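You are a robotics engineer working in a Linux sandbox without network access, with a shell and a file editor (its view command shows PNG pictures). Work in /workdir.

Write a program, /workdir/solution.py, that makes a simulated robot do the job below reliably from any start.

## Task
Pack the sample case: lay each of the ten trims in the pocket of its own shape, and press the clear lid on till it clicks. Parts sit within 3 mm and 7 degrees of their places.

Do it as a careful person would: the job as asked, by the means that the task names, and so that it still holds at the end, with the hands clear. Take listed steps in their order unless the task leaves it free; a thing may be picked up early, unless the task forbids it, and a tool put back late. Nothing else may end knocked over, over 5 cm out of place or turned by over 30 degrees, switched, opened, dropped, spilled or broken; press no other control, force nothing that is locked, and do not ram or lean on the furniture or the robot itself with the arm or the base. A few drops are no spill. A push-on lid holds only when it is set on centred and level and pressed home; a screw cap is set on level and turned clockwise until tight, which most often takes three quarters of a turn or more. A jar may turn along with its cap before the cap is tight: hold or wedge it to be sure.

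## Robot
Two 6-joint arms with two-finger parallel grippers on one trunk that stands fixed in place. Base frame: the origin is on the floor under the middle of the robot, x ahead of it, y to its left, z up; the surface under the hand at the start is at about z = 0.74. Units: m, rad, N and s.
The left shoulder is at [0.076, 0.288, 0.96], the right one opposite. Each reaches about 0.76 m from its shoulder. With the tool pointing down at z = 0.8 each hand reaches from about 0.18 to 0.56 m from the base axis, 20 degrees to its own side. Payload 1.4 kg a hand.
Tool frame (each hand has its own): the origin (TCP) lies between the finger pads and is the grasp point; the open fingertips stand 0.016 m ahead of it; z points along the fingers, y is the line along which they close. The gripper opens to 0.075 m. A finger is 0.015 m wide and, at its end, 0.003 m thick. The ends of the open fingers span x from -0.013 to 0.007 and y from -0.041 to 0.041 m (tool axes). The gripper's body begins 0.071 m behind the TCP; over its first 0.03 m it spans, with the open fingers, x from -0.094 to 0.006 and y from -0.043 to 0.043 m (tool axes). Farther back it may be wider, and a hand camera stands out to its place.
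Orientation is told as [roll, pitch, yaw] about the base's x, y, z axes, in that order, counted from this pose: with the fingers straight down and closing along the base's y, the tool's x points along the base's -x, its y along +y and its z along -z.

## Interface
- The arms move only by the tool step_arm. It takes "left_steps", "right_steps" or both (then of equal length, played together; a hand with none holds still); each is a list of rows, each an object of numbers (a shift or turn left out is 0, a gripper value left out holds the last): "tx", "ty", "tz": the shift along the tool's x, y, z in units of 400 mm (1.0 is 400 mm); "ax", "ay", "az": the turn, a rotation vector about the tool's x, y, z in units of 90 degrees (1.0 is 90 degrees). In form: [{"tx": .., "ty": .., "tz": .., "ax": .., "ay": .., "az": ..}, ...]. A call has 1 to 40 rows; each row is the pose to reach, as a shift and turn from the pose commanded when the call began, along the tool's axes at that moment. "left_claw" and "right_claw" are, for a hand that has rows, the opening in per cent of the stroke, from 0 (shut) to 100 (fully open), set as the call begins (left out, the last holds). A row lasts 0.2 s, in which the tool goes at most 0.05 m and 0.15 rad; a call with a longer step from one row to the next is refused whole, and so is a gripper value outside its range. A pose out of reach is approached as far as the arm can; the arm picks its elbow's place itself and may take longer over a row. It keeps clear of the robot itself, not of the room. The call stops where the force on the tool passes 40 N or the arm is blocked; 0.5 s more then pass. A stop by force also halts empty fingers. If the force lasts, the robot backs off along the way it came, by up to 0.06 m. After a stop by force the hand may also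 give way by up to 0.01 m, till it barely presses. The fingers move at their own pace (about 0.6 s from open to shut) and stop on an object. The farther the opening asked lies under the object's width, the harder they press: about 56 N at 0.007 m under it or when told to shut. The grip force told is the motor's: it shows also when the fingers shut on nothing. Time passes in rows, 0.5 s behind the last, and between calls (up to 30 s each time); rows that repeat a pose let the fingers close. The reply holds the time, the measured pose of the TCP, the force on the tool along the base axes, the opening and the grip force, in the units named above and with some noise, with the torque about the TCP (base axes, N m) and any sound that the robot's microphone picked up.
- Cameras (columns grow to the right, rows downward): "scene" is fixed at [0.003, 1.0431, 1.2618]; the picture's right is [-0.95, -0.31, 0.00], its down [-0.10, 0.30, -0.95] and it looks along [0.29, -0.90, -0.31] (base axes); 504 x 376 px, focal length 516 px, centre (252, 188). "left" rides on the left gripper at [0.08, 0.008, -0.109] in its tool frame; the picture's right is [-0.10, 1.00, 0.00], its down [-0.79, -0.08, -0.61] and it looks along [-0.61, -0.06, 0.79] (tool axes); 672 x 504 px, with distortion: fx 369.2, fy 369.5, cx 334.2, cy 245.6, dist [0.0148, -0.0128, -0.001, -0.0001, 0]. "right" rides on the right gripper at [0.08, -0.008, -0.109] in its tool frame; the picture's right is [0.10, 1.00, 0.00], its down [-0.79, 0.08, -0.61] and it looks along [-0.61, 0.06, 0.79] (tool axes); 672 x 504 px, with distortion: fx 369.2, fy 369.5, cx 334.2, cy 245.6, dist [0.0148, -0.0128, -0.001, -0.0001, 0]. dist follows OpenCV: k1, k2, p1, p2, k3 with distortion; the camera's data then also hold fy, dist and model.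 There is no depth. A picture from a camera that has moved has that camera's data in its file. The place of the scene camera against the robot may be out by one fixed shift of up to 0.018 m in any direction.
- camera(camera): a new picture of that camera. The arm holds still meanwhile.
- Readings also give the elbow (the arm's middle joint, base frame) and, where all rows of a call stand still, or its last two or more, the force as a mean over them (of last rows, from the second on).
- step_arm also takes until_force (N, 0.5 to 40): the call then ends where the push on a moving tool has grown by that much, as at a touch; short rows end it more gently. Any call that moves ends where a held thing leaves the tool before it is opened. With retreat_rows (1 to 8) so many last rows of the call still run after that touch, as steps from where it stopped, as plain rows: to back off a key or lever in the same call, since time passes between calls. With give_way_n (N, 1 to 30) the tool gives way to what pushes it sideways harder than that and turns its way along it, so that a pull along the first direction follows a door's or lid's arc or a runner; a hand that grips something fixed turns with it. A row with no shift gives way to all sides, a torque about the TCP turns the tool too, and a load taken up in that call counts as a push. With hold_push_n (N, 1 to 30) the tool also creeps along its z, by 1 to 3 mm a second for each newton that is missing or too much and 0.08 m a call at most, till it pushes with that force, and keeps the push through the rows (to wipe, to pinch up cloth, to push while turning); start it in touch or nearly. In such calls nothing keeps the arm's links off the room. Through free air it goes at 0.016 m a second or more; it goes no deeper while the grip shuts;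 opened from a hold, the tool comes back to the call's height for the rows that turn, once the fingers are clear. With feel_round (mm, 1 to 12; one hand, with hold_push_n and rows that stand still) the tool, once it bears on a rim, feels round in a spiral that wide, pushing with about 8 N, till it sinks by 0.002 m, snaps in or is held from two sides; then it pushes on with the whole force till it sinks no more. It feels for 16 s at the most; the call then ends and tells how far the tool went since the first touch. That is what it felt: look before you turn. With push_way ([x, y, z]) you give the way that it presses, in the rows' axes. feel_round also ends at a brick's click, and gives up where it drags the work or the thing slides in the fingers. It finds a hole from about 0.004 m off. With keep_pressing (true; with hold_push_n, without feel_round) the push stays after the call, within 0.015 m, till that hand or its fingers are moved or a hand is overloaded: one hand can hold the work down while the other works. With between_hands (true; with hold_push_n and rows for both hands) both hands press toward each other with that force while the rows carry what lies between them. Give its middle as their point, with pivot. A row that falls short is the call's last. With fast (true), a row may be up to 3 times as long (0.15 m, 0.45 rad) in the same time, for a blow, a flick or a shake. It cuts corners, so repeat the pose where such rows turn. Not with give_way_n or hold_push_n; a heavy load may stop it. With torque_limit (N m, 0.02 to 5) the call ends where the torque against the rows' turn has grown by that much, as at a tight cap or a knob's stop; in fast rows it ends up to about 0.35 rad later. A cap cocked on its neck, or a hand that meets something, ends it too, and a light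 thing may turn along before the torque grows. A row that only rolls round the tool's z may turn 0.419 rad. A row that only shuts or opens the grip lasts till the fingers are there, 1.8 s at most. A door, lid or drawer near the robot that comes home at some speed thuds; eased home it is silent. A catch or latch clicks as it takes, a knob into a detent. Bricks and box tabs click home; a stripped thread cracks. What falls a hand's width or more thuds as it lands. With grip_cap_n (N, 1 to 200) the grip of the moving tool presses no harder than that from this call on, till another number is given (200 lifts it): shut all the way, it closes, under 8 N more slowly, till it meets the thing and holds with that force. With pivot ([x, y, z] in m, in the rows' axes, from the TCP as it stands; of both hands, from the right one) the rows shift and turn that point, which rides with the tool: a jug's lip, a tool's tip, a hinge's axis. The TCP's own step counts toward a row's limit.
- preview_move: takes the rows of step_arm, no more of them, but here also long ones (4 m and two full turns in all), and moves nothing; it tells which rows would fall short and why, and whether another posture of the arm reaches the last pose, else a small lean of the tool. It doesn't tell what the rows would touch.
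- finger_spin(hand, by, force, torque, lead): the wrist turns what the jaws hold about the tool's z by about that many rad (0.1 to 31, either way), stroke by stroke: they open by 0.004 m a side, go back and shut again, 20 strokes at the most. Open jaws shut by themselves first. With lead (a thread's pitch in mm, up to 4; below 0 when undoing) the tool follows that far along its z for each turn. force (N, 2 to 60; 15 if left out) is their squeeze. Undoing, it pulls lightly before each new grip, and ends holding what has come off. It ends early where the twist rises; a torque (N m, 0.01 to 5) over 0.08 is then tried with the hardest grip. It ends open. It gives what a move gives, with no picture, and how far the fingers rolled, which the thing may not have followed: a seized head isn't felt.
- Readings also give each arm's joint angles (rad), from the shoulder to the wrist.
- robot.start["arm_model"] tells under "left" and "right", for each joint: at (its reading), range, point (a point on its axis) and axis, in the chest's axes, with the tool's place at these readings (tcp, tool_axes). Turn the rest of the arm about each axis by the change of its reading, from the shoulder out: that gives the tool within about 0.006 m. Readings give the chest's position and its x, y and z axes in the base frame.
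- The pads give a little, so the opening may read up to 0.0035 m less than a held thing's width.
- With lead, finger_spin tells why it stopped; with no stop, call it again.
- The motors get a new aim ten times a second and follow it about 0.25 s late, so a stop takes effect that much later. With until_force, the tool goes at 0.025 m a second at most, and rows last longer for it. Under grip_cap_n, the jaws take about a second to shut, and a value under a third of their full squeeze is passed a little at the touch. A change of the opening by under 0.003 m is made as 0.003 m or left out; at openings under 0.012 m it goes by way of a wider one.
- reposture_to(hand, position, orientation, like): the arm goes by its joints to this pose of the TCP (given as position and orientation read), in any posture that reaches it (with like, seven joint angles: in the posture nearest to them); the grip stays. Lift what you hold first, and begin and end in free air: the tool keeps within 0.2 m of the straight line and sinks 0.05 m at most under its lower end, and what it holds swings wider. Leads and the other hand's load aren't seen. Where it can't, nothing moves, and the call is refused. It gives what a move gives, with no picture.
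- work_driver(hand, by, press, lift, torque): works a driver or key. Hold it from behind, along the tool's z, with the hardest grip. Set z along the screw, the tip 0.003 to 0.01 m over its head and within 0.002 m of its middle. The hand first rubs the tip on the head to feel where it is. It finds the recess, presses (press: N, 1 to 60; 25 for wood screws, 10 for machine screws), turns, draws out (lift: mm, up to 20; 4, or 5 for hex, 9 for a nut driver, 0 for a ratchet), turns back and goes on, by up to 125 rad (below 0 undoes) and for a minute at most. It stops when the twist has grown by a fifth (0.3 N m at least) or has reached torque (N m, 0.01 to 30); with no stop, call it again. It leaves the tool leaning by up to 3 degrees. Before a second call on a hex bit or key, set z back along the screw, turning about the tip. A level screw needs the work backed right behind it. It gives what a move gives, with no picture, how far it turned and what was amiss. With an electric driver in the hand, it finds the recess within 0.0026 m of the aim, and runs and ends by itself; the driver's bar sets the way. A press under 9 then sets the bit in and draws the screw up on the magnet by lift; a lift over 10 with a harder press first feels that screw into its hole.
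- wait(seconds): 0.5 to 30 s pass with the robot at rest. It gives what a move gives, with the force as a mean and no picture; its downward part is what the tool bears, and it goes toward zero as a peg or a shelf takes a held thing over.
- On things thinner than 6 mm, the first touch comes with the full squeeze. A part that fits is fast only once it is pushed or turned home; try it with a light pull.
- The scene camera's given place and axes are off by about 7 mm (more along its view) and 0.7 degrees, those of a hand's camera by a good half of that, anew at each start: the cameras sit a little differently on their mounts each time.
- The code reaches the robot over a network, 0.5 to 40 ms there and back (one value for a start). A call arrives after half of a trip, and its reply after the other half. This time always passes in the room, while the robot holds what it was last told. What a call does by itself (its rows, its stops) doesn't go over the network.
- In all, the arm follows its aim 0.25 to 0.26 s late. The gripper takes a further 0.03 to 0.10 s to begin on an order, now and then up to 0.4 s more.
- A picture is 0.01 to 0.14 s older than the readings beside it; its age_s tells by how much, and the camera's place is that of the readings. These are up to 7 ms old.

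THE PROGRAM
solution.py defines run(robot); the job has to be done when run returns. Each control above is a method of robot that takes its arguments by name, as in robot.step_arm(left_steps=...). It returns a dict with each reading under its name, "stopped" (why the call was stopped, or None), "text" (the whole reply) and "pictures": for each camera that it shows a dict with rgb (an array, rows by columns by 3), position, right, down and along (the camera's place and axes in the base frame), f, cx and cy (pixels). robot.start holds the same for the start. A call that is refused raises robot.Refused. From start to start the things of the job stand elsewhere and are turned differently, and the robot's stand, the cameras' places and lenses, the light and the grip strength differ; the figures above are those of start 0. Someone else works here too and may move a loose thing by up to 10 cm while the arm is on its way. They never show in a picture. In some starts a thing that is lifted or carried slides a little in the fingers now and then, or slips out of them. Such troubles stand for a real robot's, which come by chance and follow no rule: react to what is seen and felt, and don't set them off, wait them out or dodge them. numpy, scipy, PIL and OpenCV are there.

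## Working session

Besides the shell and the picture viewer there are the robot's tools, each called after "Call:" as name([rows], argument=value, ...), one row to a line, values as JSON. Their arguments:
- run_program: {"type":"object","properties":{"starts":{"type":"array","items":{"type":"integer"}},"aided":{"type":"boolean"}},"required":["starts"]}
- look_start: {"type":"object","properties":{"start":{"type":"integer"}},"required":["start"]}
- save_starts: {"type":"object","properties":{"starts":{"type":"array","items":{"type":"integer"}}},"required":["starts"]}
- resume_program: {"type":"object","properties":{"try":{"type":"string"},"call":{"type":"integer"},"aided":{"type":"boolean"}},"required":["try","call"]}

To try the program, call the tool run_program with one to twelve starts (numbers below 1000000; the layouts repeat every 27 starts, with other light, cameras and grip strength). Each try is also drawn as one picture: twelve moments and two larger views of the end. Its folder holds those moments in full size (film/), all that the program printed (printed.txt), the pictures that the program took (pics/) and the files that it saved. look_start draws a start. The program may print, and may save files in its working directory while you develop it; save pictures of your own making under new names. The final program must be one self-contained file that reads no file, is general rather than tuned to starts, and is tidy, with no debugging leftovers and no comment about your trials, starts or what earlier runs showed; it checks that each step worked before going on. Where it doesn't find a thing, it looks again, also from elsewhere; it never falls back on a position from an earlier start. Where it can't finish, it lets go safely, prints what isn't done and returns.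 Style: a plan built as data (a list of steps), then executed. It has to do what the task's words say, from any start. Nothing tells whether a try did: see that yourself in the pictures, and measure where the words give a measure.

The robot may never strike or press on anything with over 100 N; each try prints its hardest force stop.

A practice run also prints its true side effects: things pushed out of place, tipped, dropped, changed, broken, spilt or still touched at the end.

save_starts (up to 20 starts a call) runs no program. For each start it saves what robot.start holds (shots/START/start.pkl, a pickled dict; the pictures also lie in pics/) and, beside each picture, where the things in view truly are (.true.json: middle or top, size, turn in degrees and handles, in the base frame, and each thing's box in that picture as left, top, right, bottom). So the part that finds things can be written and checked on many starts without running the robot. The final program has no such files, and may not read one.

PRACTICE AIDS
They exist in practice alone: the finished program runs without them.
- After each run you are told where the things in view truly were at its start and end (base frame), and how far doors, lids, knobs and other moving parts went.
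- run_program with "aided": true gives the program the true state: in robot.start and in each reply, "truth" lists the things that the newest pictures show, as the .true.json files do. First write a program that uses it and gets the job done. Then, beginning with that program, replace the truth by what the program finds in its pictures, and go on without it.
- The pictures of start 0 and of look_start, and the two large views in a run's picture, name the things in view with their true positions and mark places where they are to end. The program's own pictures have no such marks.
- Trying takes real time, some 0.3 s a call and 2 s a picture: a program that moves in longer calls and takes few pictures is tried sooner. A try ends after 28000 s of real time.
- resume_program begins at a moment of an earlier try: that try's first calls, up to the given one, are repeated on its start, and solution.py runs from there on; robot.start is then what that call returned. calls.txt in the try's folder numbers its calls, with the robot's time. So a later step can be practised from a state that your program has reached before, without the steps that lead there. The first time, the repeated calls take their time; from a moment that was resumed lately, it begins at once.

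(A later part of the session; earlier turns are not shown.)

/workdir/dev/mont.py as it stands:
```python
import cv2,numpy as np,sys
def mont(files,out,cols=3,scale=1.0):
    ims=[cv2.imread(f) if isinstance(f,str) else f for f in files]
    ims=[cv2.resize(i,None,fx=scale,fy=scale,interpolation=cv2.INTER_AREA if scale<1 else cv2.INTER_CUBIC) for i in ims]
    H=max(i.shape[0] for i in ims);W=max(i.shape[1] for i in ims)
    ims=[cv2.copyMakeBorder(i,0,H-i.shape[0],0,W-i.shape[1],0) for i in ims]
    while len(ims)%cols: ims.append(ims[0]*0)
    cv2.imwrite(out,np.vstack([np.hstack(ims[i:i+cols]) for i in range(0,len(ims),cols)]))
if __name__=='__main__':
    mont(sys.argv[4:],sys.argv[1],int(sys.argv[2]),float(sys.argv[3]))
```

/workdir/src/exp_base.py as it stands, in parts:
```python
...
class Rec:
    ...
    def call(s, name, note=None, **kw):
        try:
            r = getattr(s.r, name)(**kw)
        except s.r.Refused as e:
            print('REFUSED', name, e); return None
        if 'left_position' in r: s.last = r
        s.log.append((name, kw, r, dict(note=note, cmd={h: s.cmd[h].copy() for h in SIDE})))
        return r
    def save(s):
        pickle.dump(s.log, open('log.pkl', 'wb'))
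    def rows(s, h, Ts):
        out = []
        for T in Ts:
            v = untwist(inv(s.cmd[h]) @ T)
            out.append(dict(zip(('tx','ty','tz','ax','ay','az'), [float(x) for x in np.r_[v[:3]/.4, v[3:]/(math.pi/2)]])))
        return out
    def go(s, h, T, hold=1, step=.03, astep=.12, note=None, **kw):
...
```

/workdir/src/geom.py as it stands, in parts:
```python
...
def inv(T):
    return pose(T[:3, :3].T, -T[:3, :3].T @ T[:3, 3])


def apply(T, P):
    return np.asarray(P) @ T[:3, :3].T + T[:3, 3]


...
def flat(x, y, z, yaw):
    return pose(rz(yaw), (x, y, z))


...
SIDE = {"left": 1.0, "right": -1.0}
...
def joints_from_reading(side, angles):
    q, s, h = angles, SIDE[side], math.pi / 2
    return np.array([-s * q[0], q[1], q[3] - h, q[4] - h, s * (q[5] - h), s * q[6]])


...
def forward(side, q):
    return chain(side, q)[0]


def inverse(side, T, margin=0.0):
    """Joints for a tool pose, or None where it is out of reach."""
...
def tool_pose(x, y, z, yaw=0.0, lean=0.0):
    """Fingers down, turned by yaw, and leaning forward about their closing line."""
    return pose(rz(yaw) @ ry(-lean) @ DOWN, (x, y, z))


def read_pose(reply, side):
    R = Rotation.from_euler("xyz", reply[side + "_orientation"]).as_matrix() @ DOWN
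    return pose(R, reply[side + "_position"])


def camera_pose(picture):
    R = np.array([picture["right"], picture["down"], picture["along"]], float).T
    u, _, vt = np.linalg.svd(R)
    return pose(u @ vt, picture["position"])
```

```bash
cd /workdir; ls -R runs/004_start0 | head -40; cut -c1-700 runs/004_start0/printed.txt | head -60; head -5 runs/004_start0/calls.txt | cut -c1-300
```

```text
runs/004_start0:
calls.txt
film
film.png
pics
printed.txt
solution.py

runs/004_start0/film:
00_0s.png
01_0s.png
02_5s.png
03_5s.png
04_5s.png
05_5s.png
06_11s.png
07_11s.png
08_11s.png
09_11s.png
10_15s.png
11_15s.png

runs/004_start0/pics:
000_left.json
000_left.png
000_right.json
000_right.png
000_scene.json
000_scene.png
007_left.json
007_left.png
010_left.json
010_left.png
014_left.json
014_left.png
017_left.json
017_left.png
[ 0.0001 -0.0003 -0.0006  0.0017 -0.0008  0.002 ] [-0.6145  0.406  -0.151  -0.2631  0.0093  0.6025] [-0.614   0.407  -0.1498 -0.2638  0.0102  0.604 ]
[-0.0002  0.0001 -0.0001  0.0002 -0.0013  0.    ] [ 0.2116  0.1406  0.1942 -0.3396  0.0133 -0.2066] [ 0.211   0.141   0.1942 -0.3388  0.0138 -0.206 ]
time: 2.2
left_position: [0.3263, 0.0839, 0.958]
left_orientation: [0.005, -0.012, -0.01]
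left_contact_force: [0.6, 1.1, 0.3]
left_torque: [0.0, -0.02, -0.01]
left_width: 0.0749
left_grasp_force: 0.1
left_joint angles: [0.614, 0.407, 0.0, 1.421, 1.307, 1.581, 0.604]
left_elbow: [0.1621, 0.2281, 1.2032]
right_position: [0.2783, -0.4182, 0.9666]
right_orientation: [0.0, 0.002, -0.01]
right_contact_force: [-1.4, 1.4, -1.7]
right_torque: [-0.04, -0.03, -0.08]
right_width: 0.0749
right_grasp_force: 0.1
right_joint angles: [-0.424, 0.063, 0.0, 1.815, 1.265, 1.571, -0.414]
right_elbow: [0.0929, -0.315, 1.2231]
right joints allow a turn about the tool's z of: [2.618, -1.571]
chest position: [-0.0001, 0.0001, 0.9599]
chest axes: [[1.0, 0.0, 0.0], [0.0, 1.0, 0.0], [0.0, 0.0, 1.0]]
dict_keys(['stopped', 'text', 'time', 'left_position', 'left_orientation', 'left_contact_force', 'left_torque', 'left_width', 'left_grasp_force', 'left_joint angles', 'left_elbow', 'right_position', 'right_orientation', 'right_contact_force', 'right_torque', 'right_width', 'right_grasp_force', 'right_joint angles', 'right_elbow', "right joints allow a turn about the tool's z of", 'chest position', 'chest axes', 'truth', 'pictures'])
{'stopped': None, 'text': 'every row is in reach', 'every row is in reach': '', 'truth': [{'name': 'sample case', 'centre': [0.33, -0.01, 0.75], 'size': [0.27, 0.144, 0.021], 'yaw': -90.0, 'tilt': 0, 'foot_top_z': [0.74, 0.761]}, {'name': 'strap buckle', 'centre': [0.515, 0.177, 0.746], 'size': [0.034, 0.048, 0.012], 'yaw': 119.0, 'tilt': 0, 'foot_top_z': [0.74, 0.752]}, {'name': 'round ring', 'centre': [0.385, -0.207, 0.745], 'size': [0.034, 0.034, 0.01], 'yaw': 162.0, 'tilt': 0, 'foot_top_z': [0.74, 0.75]}, {'name': 'wedge cord lock', 'centre': [0.29, -0.184, 0.746], 'size': [0.026, 0.036, 0.013], 'yaw': 99.0, 'tilt': 0, 'foot_top_z': [0.74, 0.753]}, {'name': 'strap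 slider', 'centre': [0.6
{'stopped': None, 'text': 'left hand would fall short: row 1 (row 1: joint 4 at its end (1 is at the shoulder); short by 0.308 m and 0.0 rad; no clear posture reaches the last pose from here)', 'left hand would fall short': 'row 1 (row 1: joint 4 at its end (1 is at the shoulder); short by 0.308 m and 0.0 rad; no clear posture reaches the last pose from here)', 'truth': [{'name': 'sample case', 'centre': [0.33, -0.01, 0.75], 'size': [0.27, 0.144, 0.021], 'yaw': -90.0, 'tilt': 0, 'foot_top_z': [0.74, 0.761]}, {'name': 'strap buckle', 'centre': [0.515, 0.177, 0.746], 'size': [0.034, 0.048, 0.012], 'yaw': 119.0, 'tilt': 0, 'foot_top_z': [0.74, 0.752]}, {'name': 'round ring', 'centre': [0.385, -
err [ -3.1      3.6     -2.2      4.0719 -15.9819   9.0318] dq [  7.0936 -17.6217  19.0559 -16.241    7.2638 -16.1794] [-3.4, 3.0, -1.5] 3.7
err [ -2.4      4.1     -2.4      2.054  -11.9909   9.0119] dq [  7.3122 -16.5228  17.0088 -10.9472   6.2099 -16.3567] [-2.9, 2.7, -1.5] 5.2
err [ -2.8      2.6     -8.6      0.035  -10.       6.9999] dq [  5.4442 -12.5164 -14.3663  19.2647   6.4783 -12.4689] [1.0, -0.9, 1.1] 6.5
err [ -3.2      2.1     -8.3      2.049  -13.9929   7.0139] dq [  4.7941 -14.3403 -10.6404  13.0247   7.5536 -11.8532] [0.9, -1.9, 1.1] 8.0
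err [  5.1      1.5      7.7    -30.8419  26.1836 -11.5954] dq [ -7.2865  30.4767 -11.0509  20.2161   8.0835  19.0437] [2.3, -2.7, -1.6] 9.3
err [  4.       0.8      7.8    -27.8937  21.1384  -9.705 ] dq [ -7.494   30.0486 -11.0849  14.8829   8.9061  17.3507] [2.9, -3.5, -1.1] 10.8
err [ -2.8      0.1     -5.8     17.1252 -20.8972  12.1778] dq [  2.3122 -27.7185  24.3744 -23.3346   4.2672 -14.5477] [-4.1, 3.8, 0.9] 12.3
err [ -2.       1.3     -6.1     12.0986 -17.9336  11.1076] dq [  2.3808 -28.3357  24.6995 -17.3131   5.3959 -13.5453] [-3.5, 5.0, 0.8] 13.8
Traceback (most recent call last):
  File "solution.py", line 205, in run
    s.go(h, T); show()
                ~~~~^^
  File "solution.py", line 203, in show
    print('err', untwist(inv(s.cmd[h]) @ read_pose(s.last, h))*1000, 'dq', (inverse(h, read_pose(s.last, h))-inverse(h, s.cmd[h]))*1000, s.last[h+'_contact_force'], s.last['time'])
                                                                            ~~~~~~~~~~~~~~~~~~~~~~~~~~~~~~~~^~~~~~~~~~~~~~~~~~~~~
TypeError: unsupported operand type(s) for -: 'float' and 'NoneType'
1 2.2 s step_arm
2 2.2 s preview_move
3 2.2 s preview_move
4 3.7 s step_arm
5 5.2 s wait
```

```bash
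cd /workdir; cat >> src/exp_base.py <<'E'
    def goq(s, h, q, **kw): return s.go(h, forward(h, q), **kw)
    def cq(s, h): return inverse(h, s.cmd[h], -1)
    def mq(s, h): return inverse(h, read_pose(s.last, h), -1)
E
cat > /tmp/e2.py <<'E'
def run(robot):
    np.set_printoptions(precision=1, suppress=True, linewidth=200)
    s = Rec(robot)
    s.go('right', tool_pose(.28, -.42, .97))
    h = 'left'
    try:
        for T in (tool_pose(.33, 0, .85), tool_pose(.25, .15, .86), tool_pose(.6, .15, .86, 0, .6)):
            s.go(h, T)
            q = s.cq(h)
            for d in [1]*22+[-1]*26+[1]*22:
                q = q + d*np.array([1.5,4,-4,3,1.5,2.5])*1e-3
                s.goq(h, q, note='stair')
        # decaying dither
        s.go(h, tool_pose(.33, 0, .87)); q = s.cq(h)
        for rep in range(3):
            s.go(h, tool_pose(.33+.03*(rep-1), .03*(rep-1), .9)); s.goq(h, q)
            print('before', (s.mq(h)-q)*1e3)
            Ts=[]
            for k in range(14):
                Ts += [forward(h, q+(-1)**k*np.array([12,42,-38,32,14,25])*1e-3*(1-k/22))]
            Ts += [forward(h,q)]*2
            s.call('step_arm', left_steps=s.rows(h,Ts), fast=True, note='dither'); print('after', (s.mq(h)-q)*1e3)
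    finally:
        s.save()
E
cat src/geom.py src/exp_base.py /tmp/e2.py > solution.py
```

```text
(no output)
```

Call:
run_program(starts=[0])

```text
start 0: the program ran to its end; ended at 222 s after 224 calls; force stops 0; side effects: none; picture: runs/005_start0/film.png
truly, at the start (base frame, m): sample case middle [0.33, -0.01, 0.75], turned -90.0 degrees; strap buckle middle [0.515, 0.177, 0.746], turned 119.0 degrees; round ring middle [0.385, -0.207, 0.745], turned 162.0 degrees; wedge cord lock middle [0.29, -0.184, 0.746], turned 99.0 degrees; strap slider middle [0.602, 0.2, 0.745], turned -86.0 degrees; triangle ring middle [0.314, -0.24, 0.745], turned -133.0 degrees; oval cord lock middle [0.587, 0.124, 0.746], turned 111.0 degrees; strap hook middle [0.495, -0.252, 0.745], turned 153.0 degrees; half-round ring middle [0.634, -0.012, 0.745], turned -41.0 degrees; ladder lock middle [0.616, -0.229, 0.745], turned -61.0 degrees; bell cord end middle [0.219, 0.065, 0.747], turned -86.0 degrees; sample case lid middle [0.484, -0.016, 0.764], turned -90.0 degrees; drum hood middle [0.285, -0.337, 0.75], turned -90.0 degrees; baffle ring middle [0.38, -0.36, 0.749], turned -90.0 degrees; separator drum middle [0.471, -0.358, 0.776], turned -140.0 degrees; blue toggle button middle [0.324, 0.301, 0.759], turned -90.0 degrees
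truly, at the end (base frame, m): sample case middle [0.33, -0.01, 0.75], turned -90.0 degrees; strap buckle middle [0.515, 0.177, 0.746], turned 119.0 degrees; round ring middle [0.385, -0.207, 0.745], turned 162.0 degrees; wedge cord lock middle [0.29, -0.184, 0.746], turned 99.0 degrees; strap slider middle [0.602, 0.2, 0.745], turned -86.0 degrees; triangle ring middle [0.314, -0.24, 0.745], turned -133.0 degrees; oval cord lock middle [0.587, 0.124, 0.746], turned 111.0 degrees; strap hook middle [0.495, -0.252, 0.745], turned 153.0 degrees; half-round ring middle [0.634, -0.012, 0.745], turned -41.0 degrees; ladder lock middle [0.616, -0.229, 0.745], turned -61.0 degrees; bell cord end middle [0.219, 0.065, 0.747], turned -86.0 degrees; sample case lid middle [0.484, -0.016, 0.764], turned -90.0 degrees; floor disc middle [0.252, -0.423, 0.745], turned -90.0 degrees; drum hood middle [0.285, -0.337, 0.75], turned -90.0 degrees; rotor middle [0.258, -0.501, 0.747], turned -70.0 degrees; baffle ring middle [0.38, -0.36, 0.749], turned -90.0 degrees
before [ -2.6  24.1 -29.1  24.1  16.3  22.7]
after [-0.7 23.2 -8.   6.6 12.3  7.8]
before [ -0.7  16.5 -12.7  10.9  12.2   7.8]
after [-4.5 14.8 -2.4  0.9 13.6  7.6]
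before [ -2.   15.3 -13.9  11.7  11.1 -12. ]
after [-1.5 14.4 -5.7  3.8 11.6 -0.5]
```

```bash
cd /workdir; ls runs/005_start0; python3 -c "import matplotlib" ; cat > dev/plot.py <<'E'
import cv2,numpy as np
COL=[(200,0,0),(0,0,220),(0,150,0),(0,140,200),(160,0,160),(0,0,0),(120,120,0)]
def panel(series,title='',w=600,h=260,line=True):
    im=np.full((h,w,3),255,np.uint8)
    X=np.concatenate([np.asarray(s[0],float) for s in series]);Y=np.concatenate([np.asarray(s[1],float) for s in series])
    x0,x1,y0,y1=np.nanmin(X),np.nanmax(X)+1e-9,np.nanmin(Y),np.nanmax(Y)+1e-9
    P=lambda x,y:(int(50+(x-x0)/(x1-x0)*(w-60)),int(h-20-(y-y0)/(y1-y0)*(h-40)))
    for y in np.linspace(y0,y1,5): cv2.line(im,P(x0,y),P(x1,y),(225,225,225)); cv2.putText(im,'%.3g'%y,(2,P(x0,y)[1]+4),0,.38,(0,0,0))
    for x in np.linspace(x0,x1,5): cv2.putText(im,'%.3g'%x,(P(x,y0)[0]-15,h-5),0,.38,(0,0,0))
    if y0<0<y1: cv2.line(im,P(x0,0),P(x1,0),(150,150,150))
    for s,c in zip(series,COL*5):
        p=[P(x,y) for x,y in zip(s[0],s[1]) if np.isfinite(y)]
        if line: cv2.polylines(im,[np.array(p)],False,c,1,cv2.LINE_AA)
        for k in p: cv2.circle(im,k,2,c,-1)
    cv2.putText(im,title,(60,14),0,.5,(0,0,0))
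    return im
E
cat > /tmp/p.py <<'E'
import sys,pickle;sys.path+=['dev','src']
from geom import *;from plot import *;from mont import *
L=pickle.load(open('runs/005_start0/log.pkl','rb'))
S=[l for l in L if l[3].get('note')=='stair']
C=np.array([inverse('left',l[3]['cmd']['left'],-1) for l in S]);M=np.array([inverse('left',read_pose(l[2],'left'),-1) for l in S])
J=np.array([joints_from_reading('left',l[2]['left_joint angles']) for l in S])
print((M-J).std(0),(M-J).mean(0))
ims=[]
for j in range(6):
  for k in range(3):
    sl=slice(70*k,70*k+70);c0=C[sl][0,j];t=np.arange(70)
    ims.append(panel([(t,(C[sl,j]-c0)*1e3),(t,(M[sl,j]-c0)*1e3),(t,(M[sl,j]-C[sl,j])*1e3)],f'j{j+1} pose{k}',h=230))
mont(ims,'out/m.png',3)
E
python3 /tmp/p.py
```

```text
calls.txt
film
film.png
log.pkl
pics
printed.txt
solution.py
[0.0007108  0.00094371 0.00131299 0.00122426 0.00088918 0.00084116] [ 5.46498950e-05 -8.38503826e-05  8.80716881e-05 -8.64434820e-05
 -1.00764391e-04 -5.74853354e-05]Traceback (most recent call last):
  File "<string>", line 1, in <module>
    import matplotlib
ModuleNotFoundError: No module named 'matplotlib'
```

View /workdir/out/m.png

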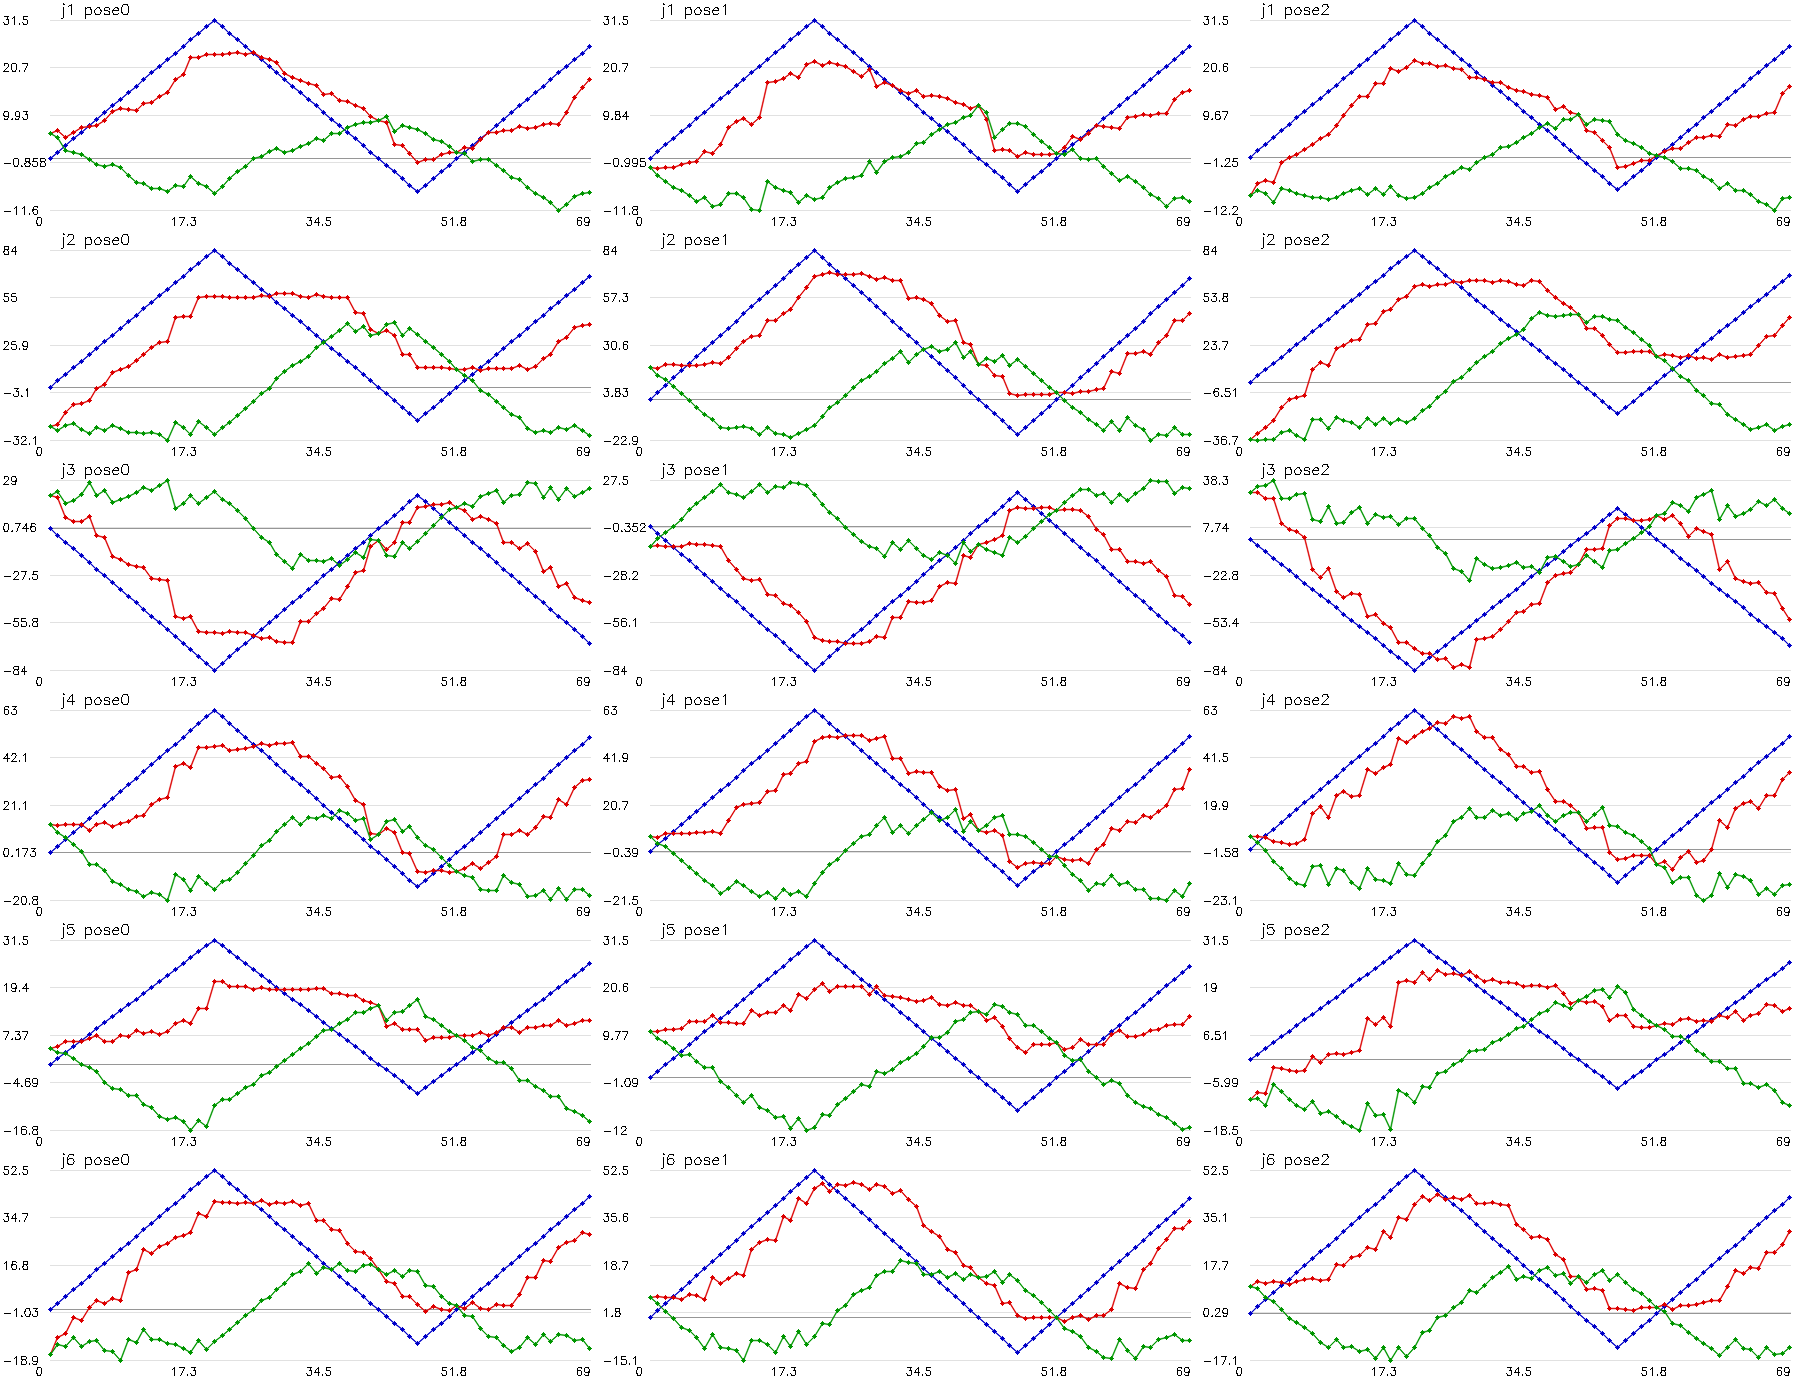

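```bash
cd /workdir; python3 dev/mont.py out/m.png 2 1.4 runs/004_start0/pics/0{07,10,14,17}_left.png
```

```text
(no output)
```

View /workdir/out/m.png

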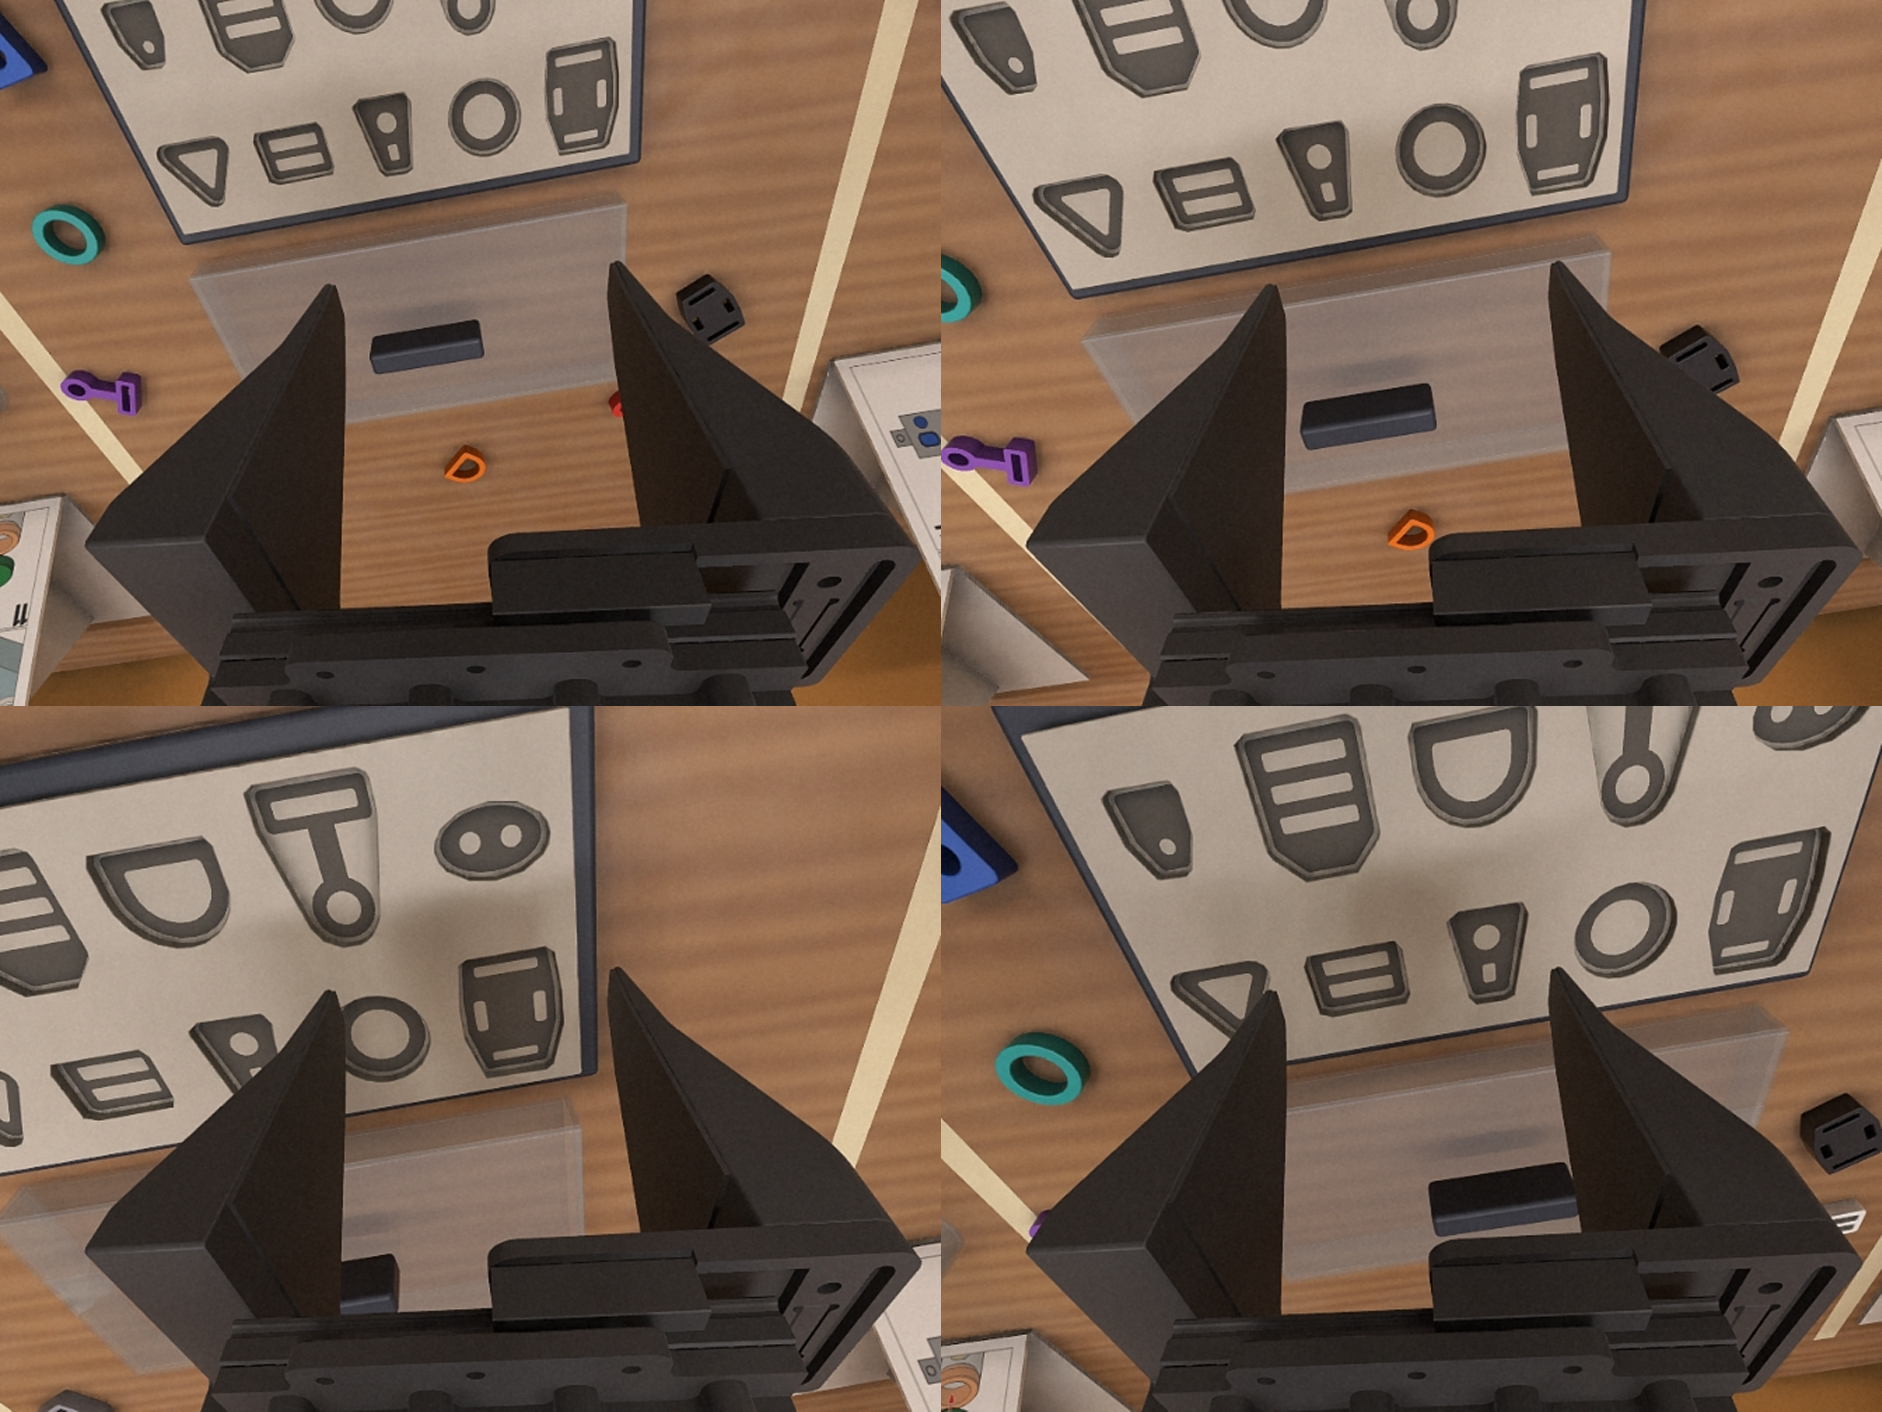

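```bash
cd /workdir; cat > /tmp/e3.py <<'E'
def run(robot):
    np.set_printoptions(precision=3, suppress=True, linewidth=200)
    s = Rec(robot)
    truth = {t['name']: t for t in robot.start['truth']}
    c = np.array(truth['sample case']['centre']); c[2] = .76
    rng = np.random.default_rng(1)
    park = {h: tool_pose(.27, .42*SIDE[h], .97) for h in SIDE}
    cam = {h: inv(read_pose(robot.start, h)) @ camera_pose(robot.start['pictures'][h]) for h in SIDE}
    def goj(h, T, **kw):
        a, b = s.cq(h), inverse(h, T)
        n = int(max(np.abs(a-b).sum()/.11, np.linalg.norm(T[:3,3]-s.cmd[h][:3,3])/.03))+1
        Ts = [forward(h, a+(b-a)*(i+1)/n) for i in range(n)]
        for i,t in enumerate(Ts[:-1]): t[2,3] += .03*math.sin(math.pi*(i+1)/n)
        Ts += [T]*2
        while Ts:
            part, Ts = Ts[:38], Ts[38:]
            rows = s.rows(h, part); old = s.cmd[h]; s.cmd[h] = part[-1]
            r = s.call('step_arm', **{h+'_steps': rows}, **kw)
            if r is None: s.cmd[h] = old; return
            if r['stopped']: print(r['stopped'])
    try:
        goj('right', park['right'])
        for h in ('left', 'right'):
            n = 0
            while n < 36:
                base = math.atan2(c[1]-.3*SIDE[h], c[0]-.06)
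                yaw = base + rng.uniform(-1.9, 1.9); lean = rng.uniform(-.5, .7) if n % 2 else 0
                aim = c + (rng.uniform(-.05, .05), rng.uniform(-.11, .11), 0)
                T = tool_pose(0, 0, 0, yaw, lean)
                ray = (T @ cam[h])[:3,:3] @ (0, -.33, 1); ray /= np.linalg.norm(ray)
                T[:3,3] = aim - ray*rng.uniform(.15, .32) - (T @ cam[h])[:3,3]
                if T[2,3] < .805 or (T@cam[h])[2,3] < .85 or inverse(h, T, .08) is None or T[0,3]<.22: continue
                if T[1,3]*SIDE[h] < -.16: continue
                n += 1
                goj(h, T, **{h+'_claw': [100,100,100,60,30,0][n%6]})
                s.call('camera', camera=h, note='case')
            goj(h, park[h], **{h+'_claw':100})
    finally:
        s.save()
E
cat src/geom.py src/exp_base.py /tmp/e3.py > solution.py
```

```text
(no output)
```

Call:
run_program(starts=[0,6], aided=true)

```text
start 0: the program ran to its end; ended at 498 s after 163 calls; force stops 0; side effects: none; picture: runs/006_start0/film.png
truly, at the start (base frame, m): sample case middle [0.33, -0.01, 0.75], turned -90.0 degrees; strap buckle middle [0.515, 0.177, 0.746], turned 119.0 degrees; round ring middle [0.385, -0.207, 0.745], turned 162.0 degrees; wedge cord lock middle [0.29, -0.184, 0.746], turned 99.0 degrees; strap slider middle [0.602, 0.2, 0.745], turned -86.0 degrees; triangle ring middle [0.314, -0.24, 0.745], turned -133.0 degrees; oval cord lock middle [0.587, 0.124, 0.746], turned 111.0 degrees; strap hook middle [0.495, -0.252, 0.745], turned 153.0 degrees; half-round ring middle [0.634, -0.012, 0.745], turned -41.0 degrees; ladder lock middle [0.616, -0.229, 0.745], turned -61.0 degrees; bell cord end middle [0.219, 0.065, 0.747], turned -86.0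 degrees; sample case lid middle [0.484, -0.016, 0.764], turned -90.0 degrees; drum hood middle [0.285, -0.337, 0.75], turned -90.0 degrees; baffle ring middle [0.38, -0.36, 0.749], turned -90.0 degrees; separator drum middle [0.471, -0.358, 0.776], turned -140.0 degrees; blue toggle button middle [0.324, 0.301, 0.759], turned -90.0 degrees
truly, at the end (base frame, m): sample case middle [0.33, -0.01, 0.75], turned -90.0 degrees; strap buckle middle [0.515, 0.177, 0.746], turned 119.0 degrees; round ring middle [0.385, -0.207, 0.745], turned 162.0 degrees; wedge cord lock middle [0.29, -0.184, 0.746], turned 99.0 degrees; strap slider middle [0.602, 0.2, 0.745], turned -86.0 degrees; triangle ring middle [0.314, -0.24, 0.745], turned -133.0 degrees; oval cord lock middle [0.587, 0.124, 0.746], turned 111.0 degrees; strap hook middle [0.495, -0.252, 0.745], turned 153.0 degrees; half-round ring middle [0.634, -0.012, 0.745], turned -41.0 degrees; bell cord end middle [0.219, 0.065, 0.747], turned -86.0 degrees; sample case lid middle [0.484, -0.016, 0.764], turned -90.0 degrees; toggle spring middle [0.28, 0.436, 0.753], turned -90.0 degrees; green toggle button middle [0.276, 0.349, 0.759], turned -90.0 degrees; floor disc middle [0.252, -0.423, 0.745], turned -90.0 degrees; yellow toggle button middle [0.324, 0.349, 0.759], turned -90.0 degrees; drum hood middle [0.285, -0.337, 0.75], turned -90.0 degrees

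start 6: the program ran to its end; ended at 439 s after 156 calls; force stops 0; side effects: none; picture: runs/006_start6/film.png
truly, at the start (base frame, m): sample case middle [0.256, 0.121, 0.75], turned 91.0 degrees; strap buckle middle [0.459, 0.314, 0.746], turned 2.0 degrees; round ring middle [0.337, -0.059, 0.745], turned -79.0 degrees; wedge cord lock middle [0.502, -0.169, 0.746], turned 24.0 degrees; strap slider middle [0.342, 0.294, 0.745], turned -117.0 degrees; triangle ring middle [0.267, -0.073, 0.745], turned -77.0 degrees; oval cord lock middle [0.395, 0.285, 0.746], turned -168.0 degrees; strap hook middle [0.47, -0.077, 0.745], turned 44.0 degrees; half-round ring middle [0.618, -0.006, 0.745], turned -31.0 degrees; ladder lock middle [0.621, -0.112, 0.745], turned -149.0 degrees; bell cord end middle [0.386, 0.2, 0.747], turned -18.0 degrees; sample case lid middle [0.494, 0.114, 0.764], turned -90.0 degrees; blue toggle button middle [0.324, 0.401, 0.759], turned -90.0 degrees; red toggle button middle [0.276, 0.401, 0.759], turned -90.0 degrees; yellow toggle button middle [0.324, 0.449, 0.759], turned -90.0 degrees; button holder middle [0.3, 0.425, 0.745], turned -90.0 degrees
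truly, at the end (base frame, m): sample case middle [0.256, 0.121, 0.75], turned 91.0 degrees; strap buckle middle [0.459, 0.314, 0.746], turned 2.0 degrees; round ring middle [0.337, -0.059, 0.745], turned -79.0 degrees; wedge cord lock middle [0.502, -0.169, 0.746], turned 24.0 degrees; strap slider middle [0.342, 0.294, 0.745], turned -117.0 degrees; triangle ring middle [0.267, -0.073, 0.745], turned -77.0 degrees; oval cord lock middle [0.395, 0.285, 0.746], turned -168.0 degrees; strap hook middle [0.47, -0.077, 0.745], turned 44.0 degrees; half-round ring middle [0.618, -0.006, 0.745], turned -31.0 degrees; ladder lock middle [0.621, -0.112, 0.745], turned -149.0 degrees; bell cord end middle [0.386, 0.2, 0.747], turned -18.0 degrees; sample case lid middle [0.494, 0.114, 0.764], turned -90.0 degrees; red toggle button middle [0.276, 0.401, 0.759], turned -90.0 degrees; green toggle button middle [0.276, 0.449, 0.759], turned -90.0 degrees; blue toggle button middle [0.324, 0.401, 0.759], turned -90.0 degrees; yellow toggle button middle [0.324, 0.449, 0.759], turned -90.0 degrees
```

```bash
cd /workdir
python3 dev/mont.py out/m.png 6 0.48 $(ls runs/006_start0/pics/*left.png | tail -36)
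```

```text
(no output)
```

View /workdir/out/m.png

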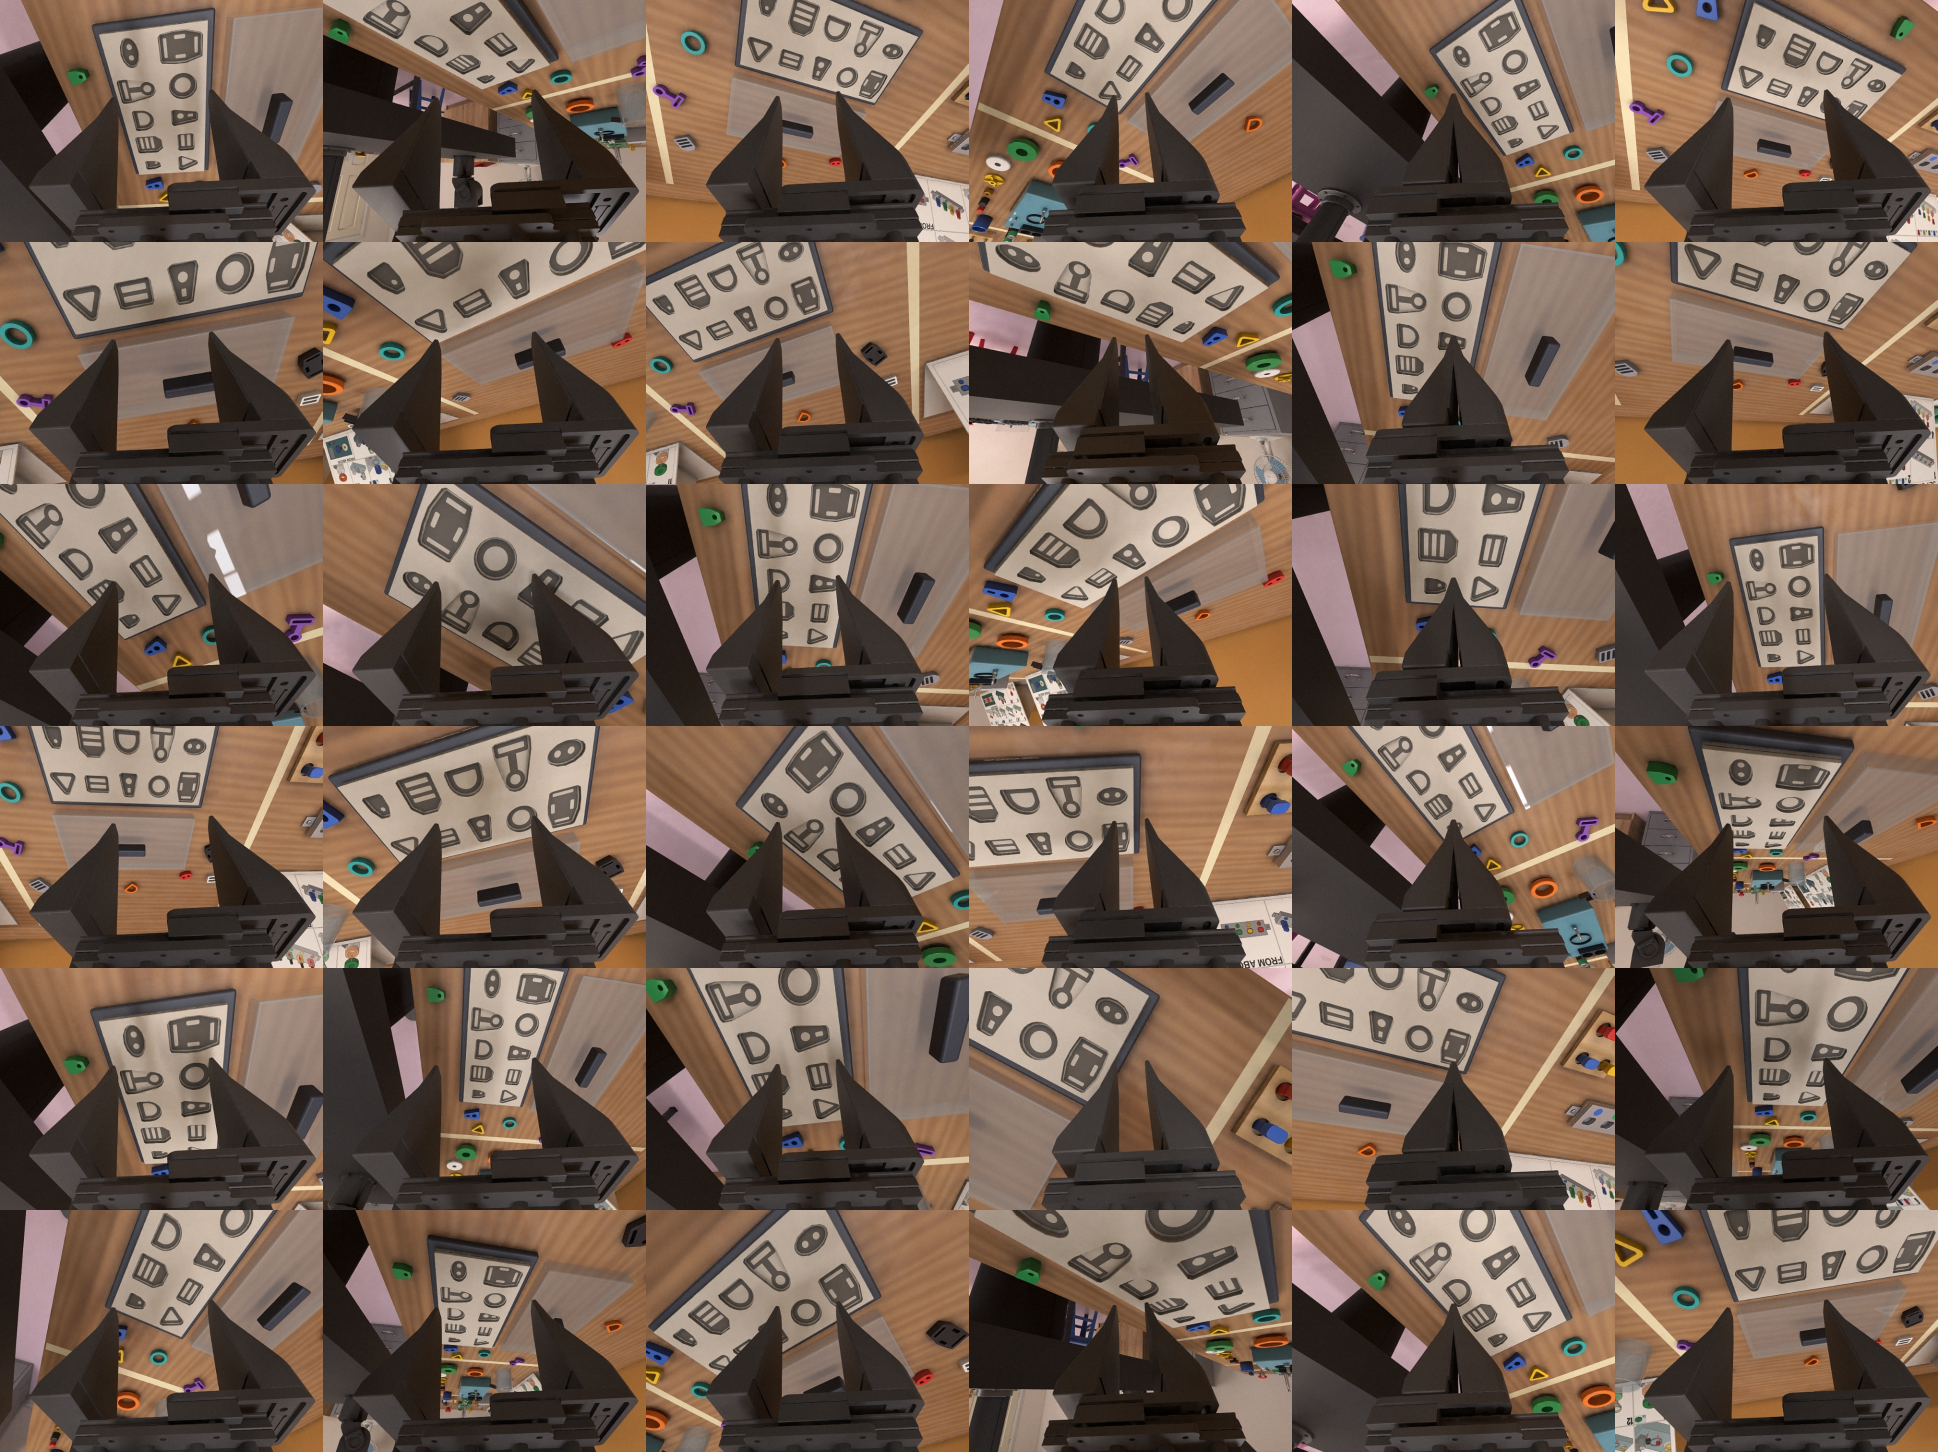

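```bash
cd /workdir; cat > dev/common.py <<'E'
import sys,pickle,json,glob,os
sys.path+=['/workdir/dev','/workdir/src']
from geom import *
from mont import mont
from plot import panel
np.set_printoptions(precision=3,suppress=True,linewidth=200)
def shots(run):
    L=pickle.load(open(f'/workdir/runs/{run}/log.pkl','rb'));out=[]
    for name,kw,r,meta in L:
        if name=='camera' and kw['camera']!='scene':
            h=kw['camera'];out.append((h,r['pictures'][h],r,meta))
    return out
def Kof(p): return np.array([[p['f'],0,p['cx']],[0,p['fy'],p['cy']],[0,0,1]])
def proj(p,Pc):
    x=Pc[...,0]/Pc[...,2];y=Pc[...,1]/Pc[...,2];k1,k2,p1,p2,k3=p['dist'];r=x*x+y*y;g=1+r*(k1+r*(k2+r*k3))
    return np.stack([p['f']*(x*g+2*p1*x*y+p2*(r+2*x*x))+p['cx'],p['fy']*(y*g+p1*(r+2*y*y)+2*p2*x*y)+p['cy']],-1)
def ortho(p,Tco,z,xr,yr,res,img=None):
    X,Y=np.meshgrid(np.arange(xr[0]+res/2,xr[1],res),np.arange(yr[1]-res/2,yr[0],-res))
    Pc=apply(Tco,np.stack([X,Y,X*0+z],-1));ok=(Pc[...,2]>.02)&(np.hypot(Pc[...,0],Pc[...,1])<1.3*Pc[...,2])
    uv=proj(p,Pc).astype(np.float32);uv[~ok]=-99
    return cv2.remap(p['rgb'] if img is None else img,uv[...,0],uv[...,1],cv2.INTER_CUBIC),uv
E
cat > /tmp/o.py <<'E'
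from common import *
S=shots('006_start0')
print(list(S[0][2].keys()))
h,p,r,_=S[2]
g=cv2.cvtColor(p['rgb'],cv2.COLOR_RGB2BGR)
# insert outline
for i in (2,5,18,20):
    h,p,r,_=S[i]
    Tcase=flat(.33,-.01,.761,-np.pi/2)
    o,_=ortho(p,inv(camera_pose(p))@Tcase,0,(-.17,.17),(-.1,.1),.0004)
    cv2.imwrite(f'/tmp/o{i}.png',o[...,::-1])
mont([f'/tmp/o{i}.png' for i in (2,5,18,20)],'out/m.png',2)
cv2.imwrite('out/m2.png',cv2.resize(S[13][1]['rgb'][...,::-1],None,fx=2.5,fy=2.5,interpolation=cv2.INTER_CUBIC))
E
PYTHONPATH=dev python3 /tmp/o.py
```

```text
Traceback (most recent call last):
  File "/tmp/o.py", line 1, in <module>
    from common import *
  File "/workdir/dev/common.py", line 3, in <module>
    from geom import *
  File "/workdir/src/geom.py", line 5, in <module>
    import cv2
ModuleNotFoundError: No module named 'cv2'
```

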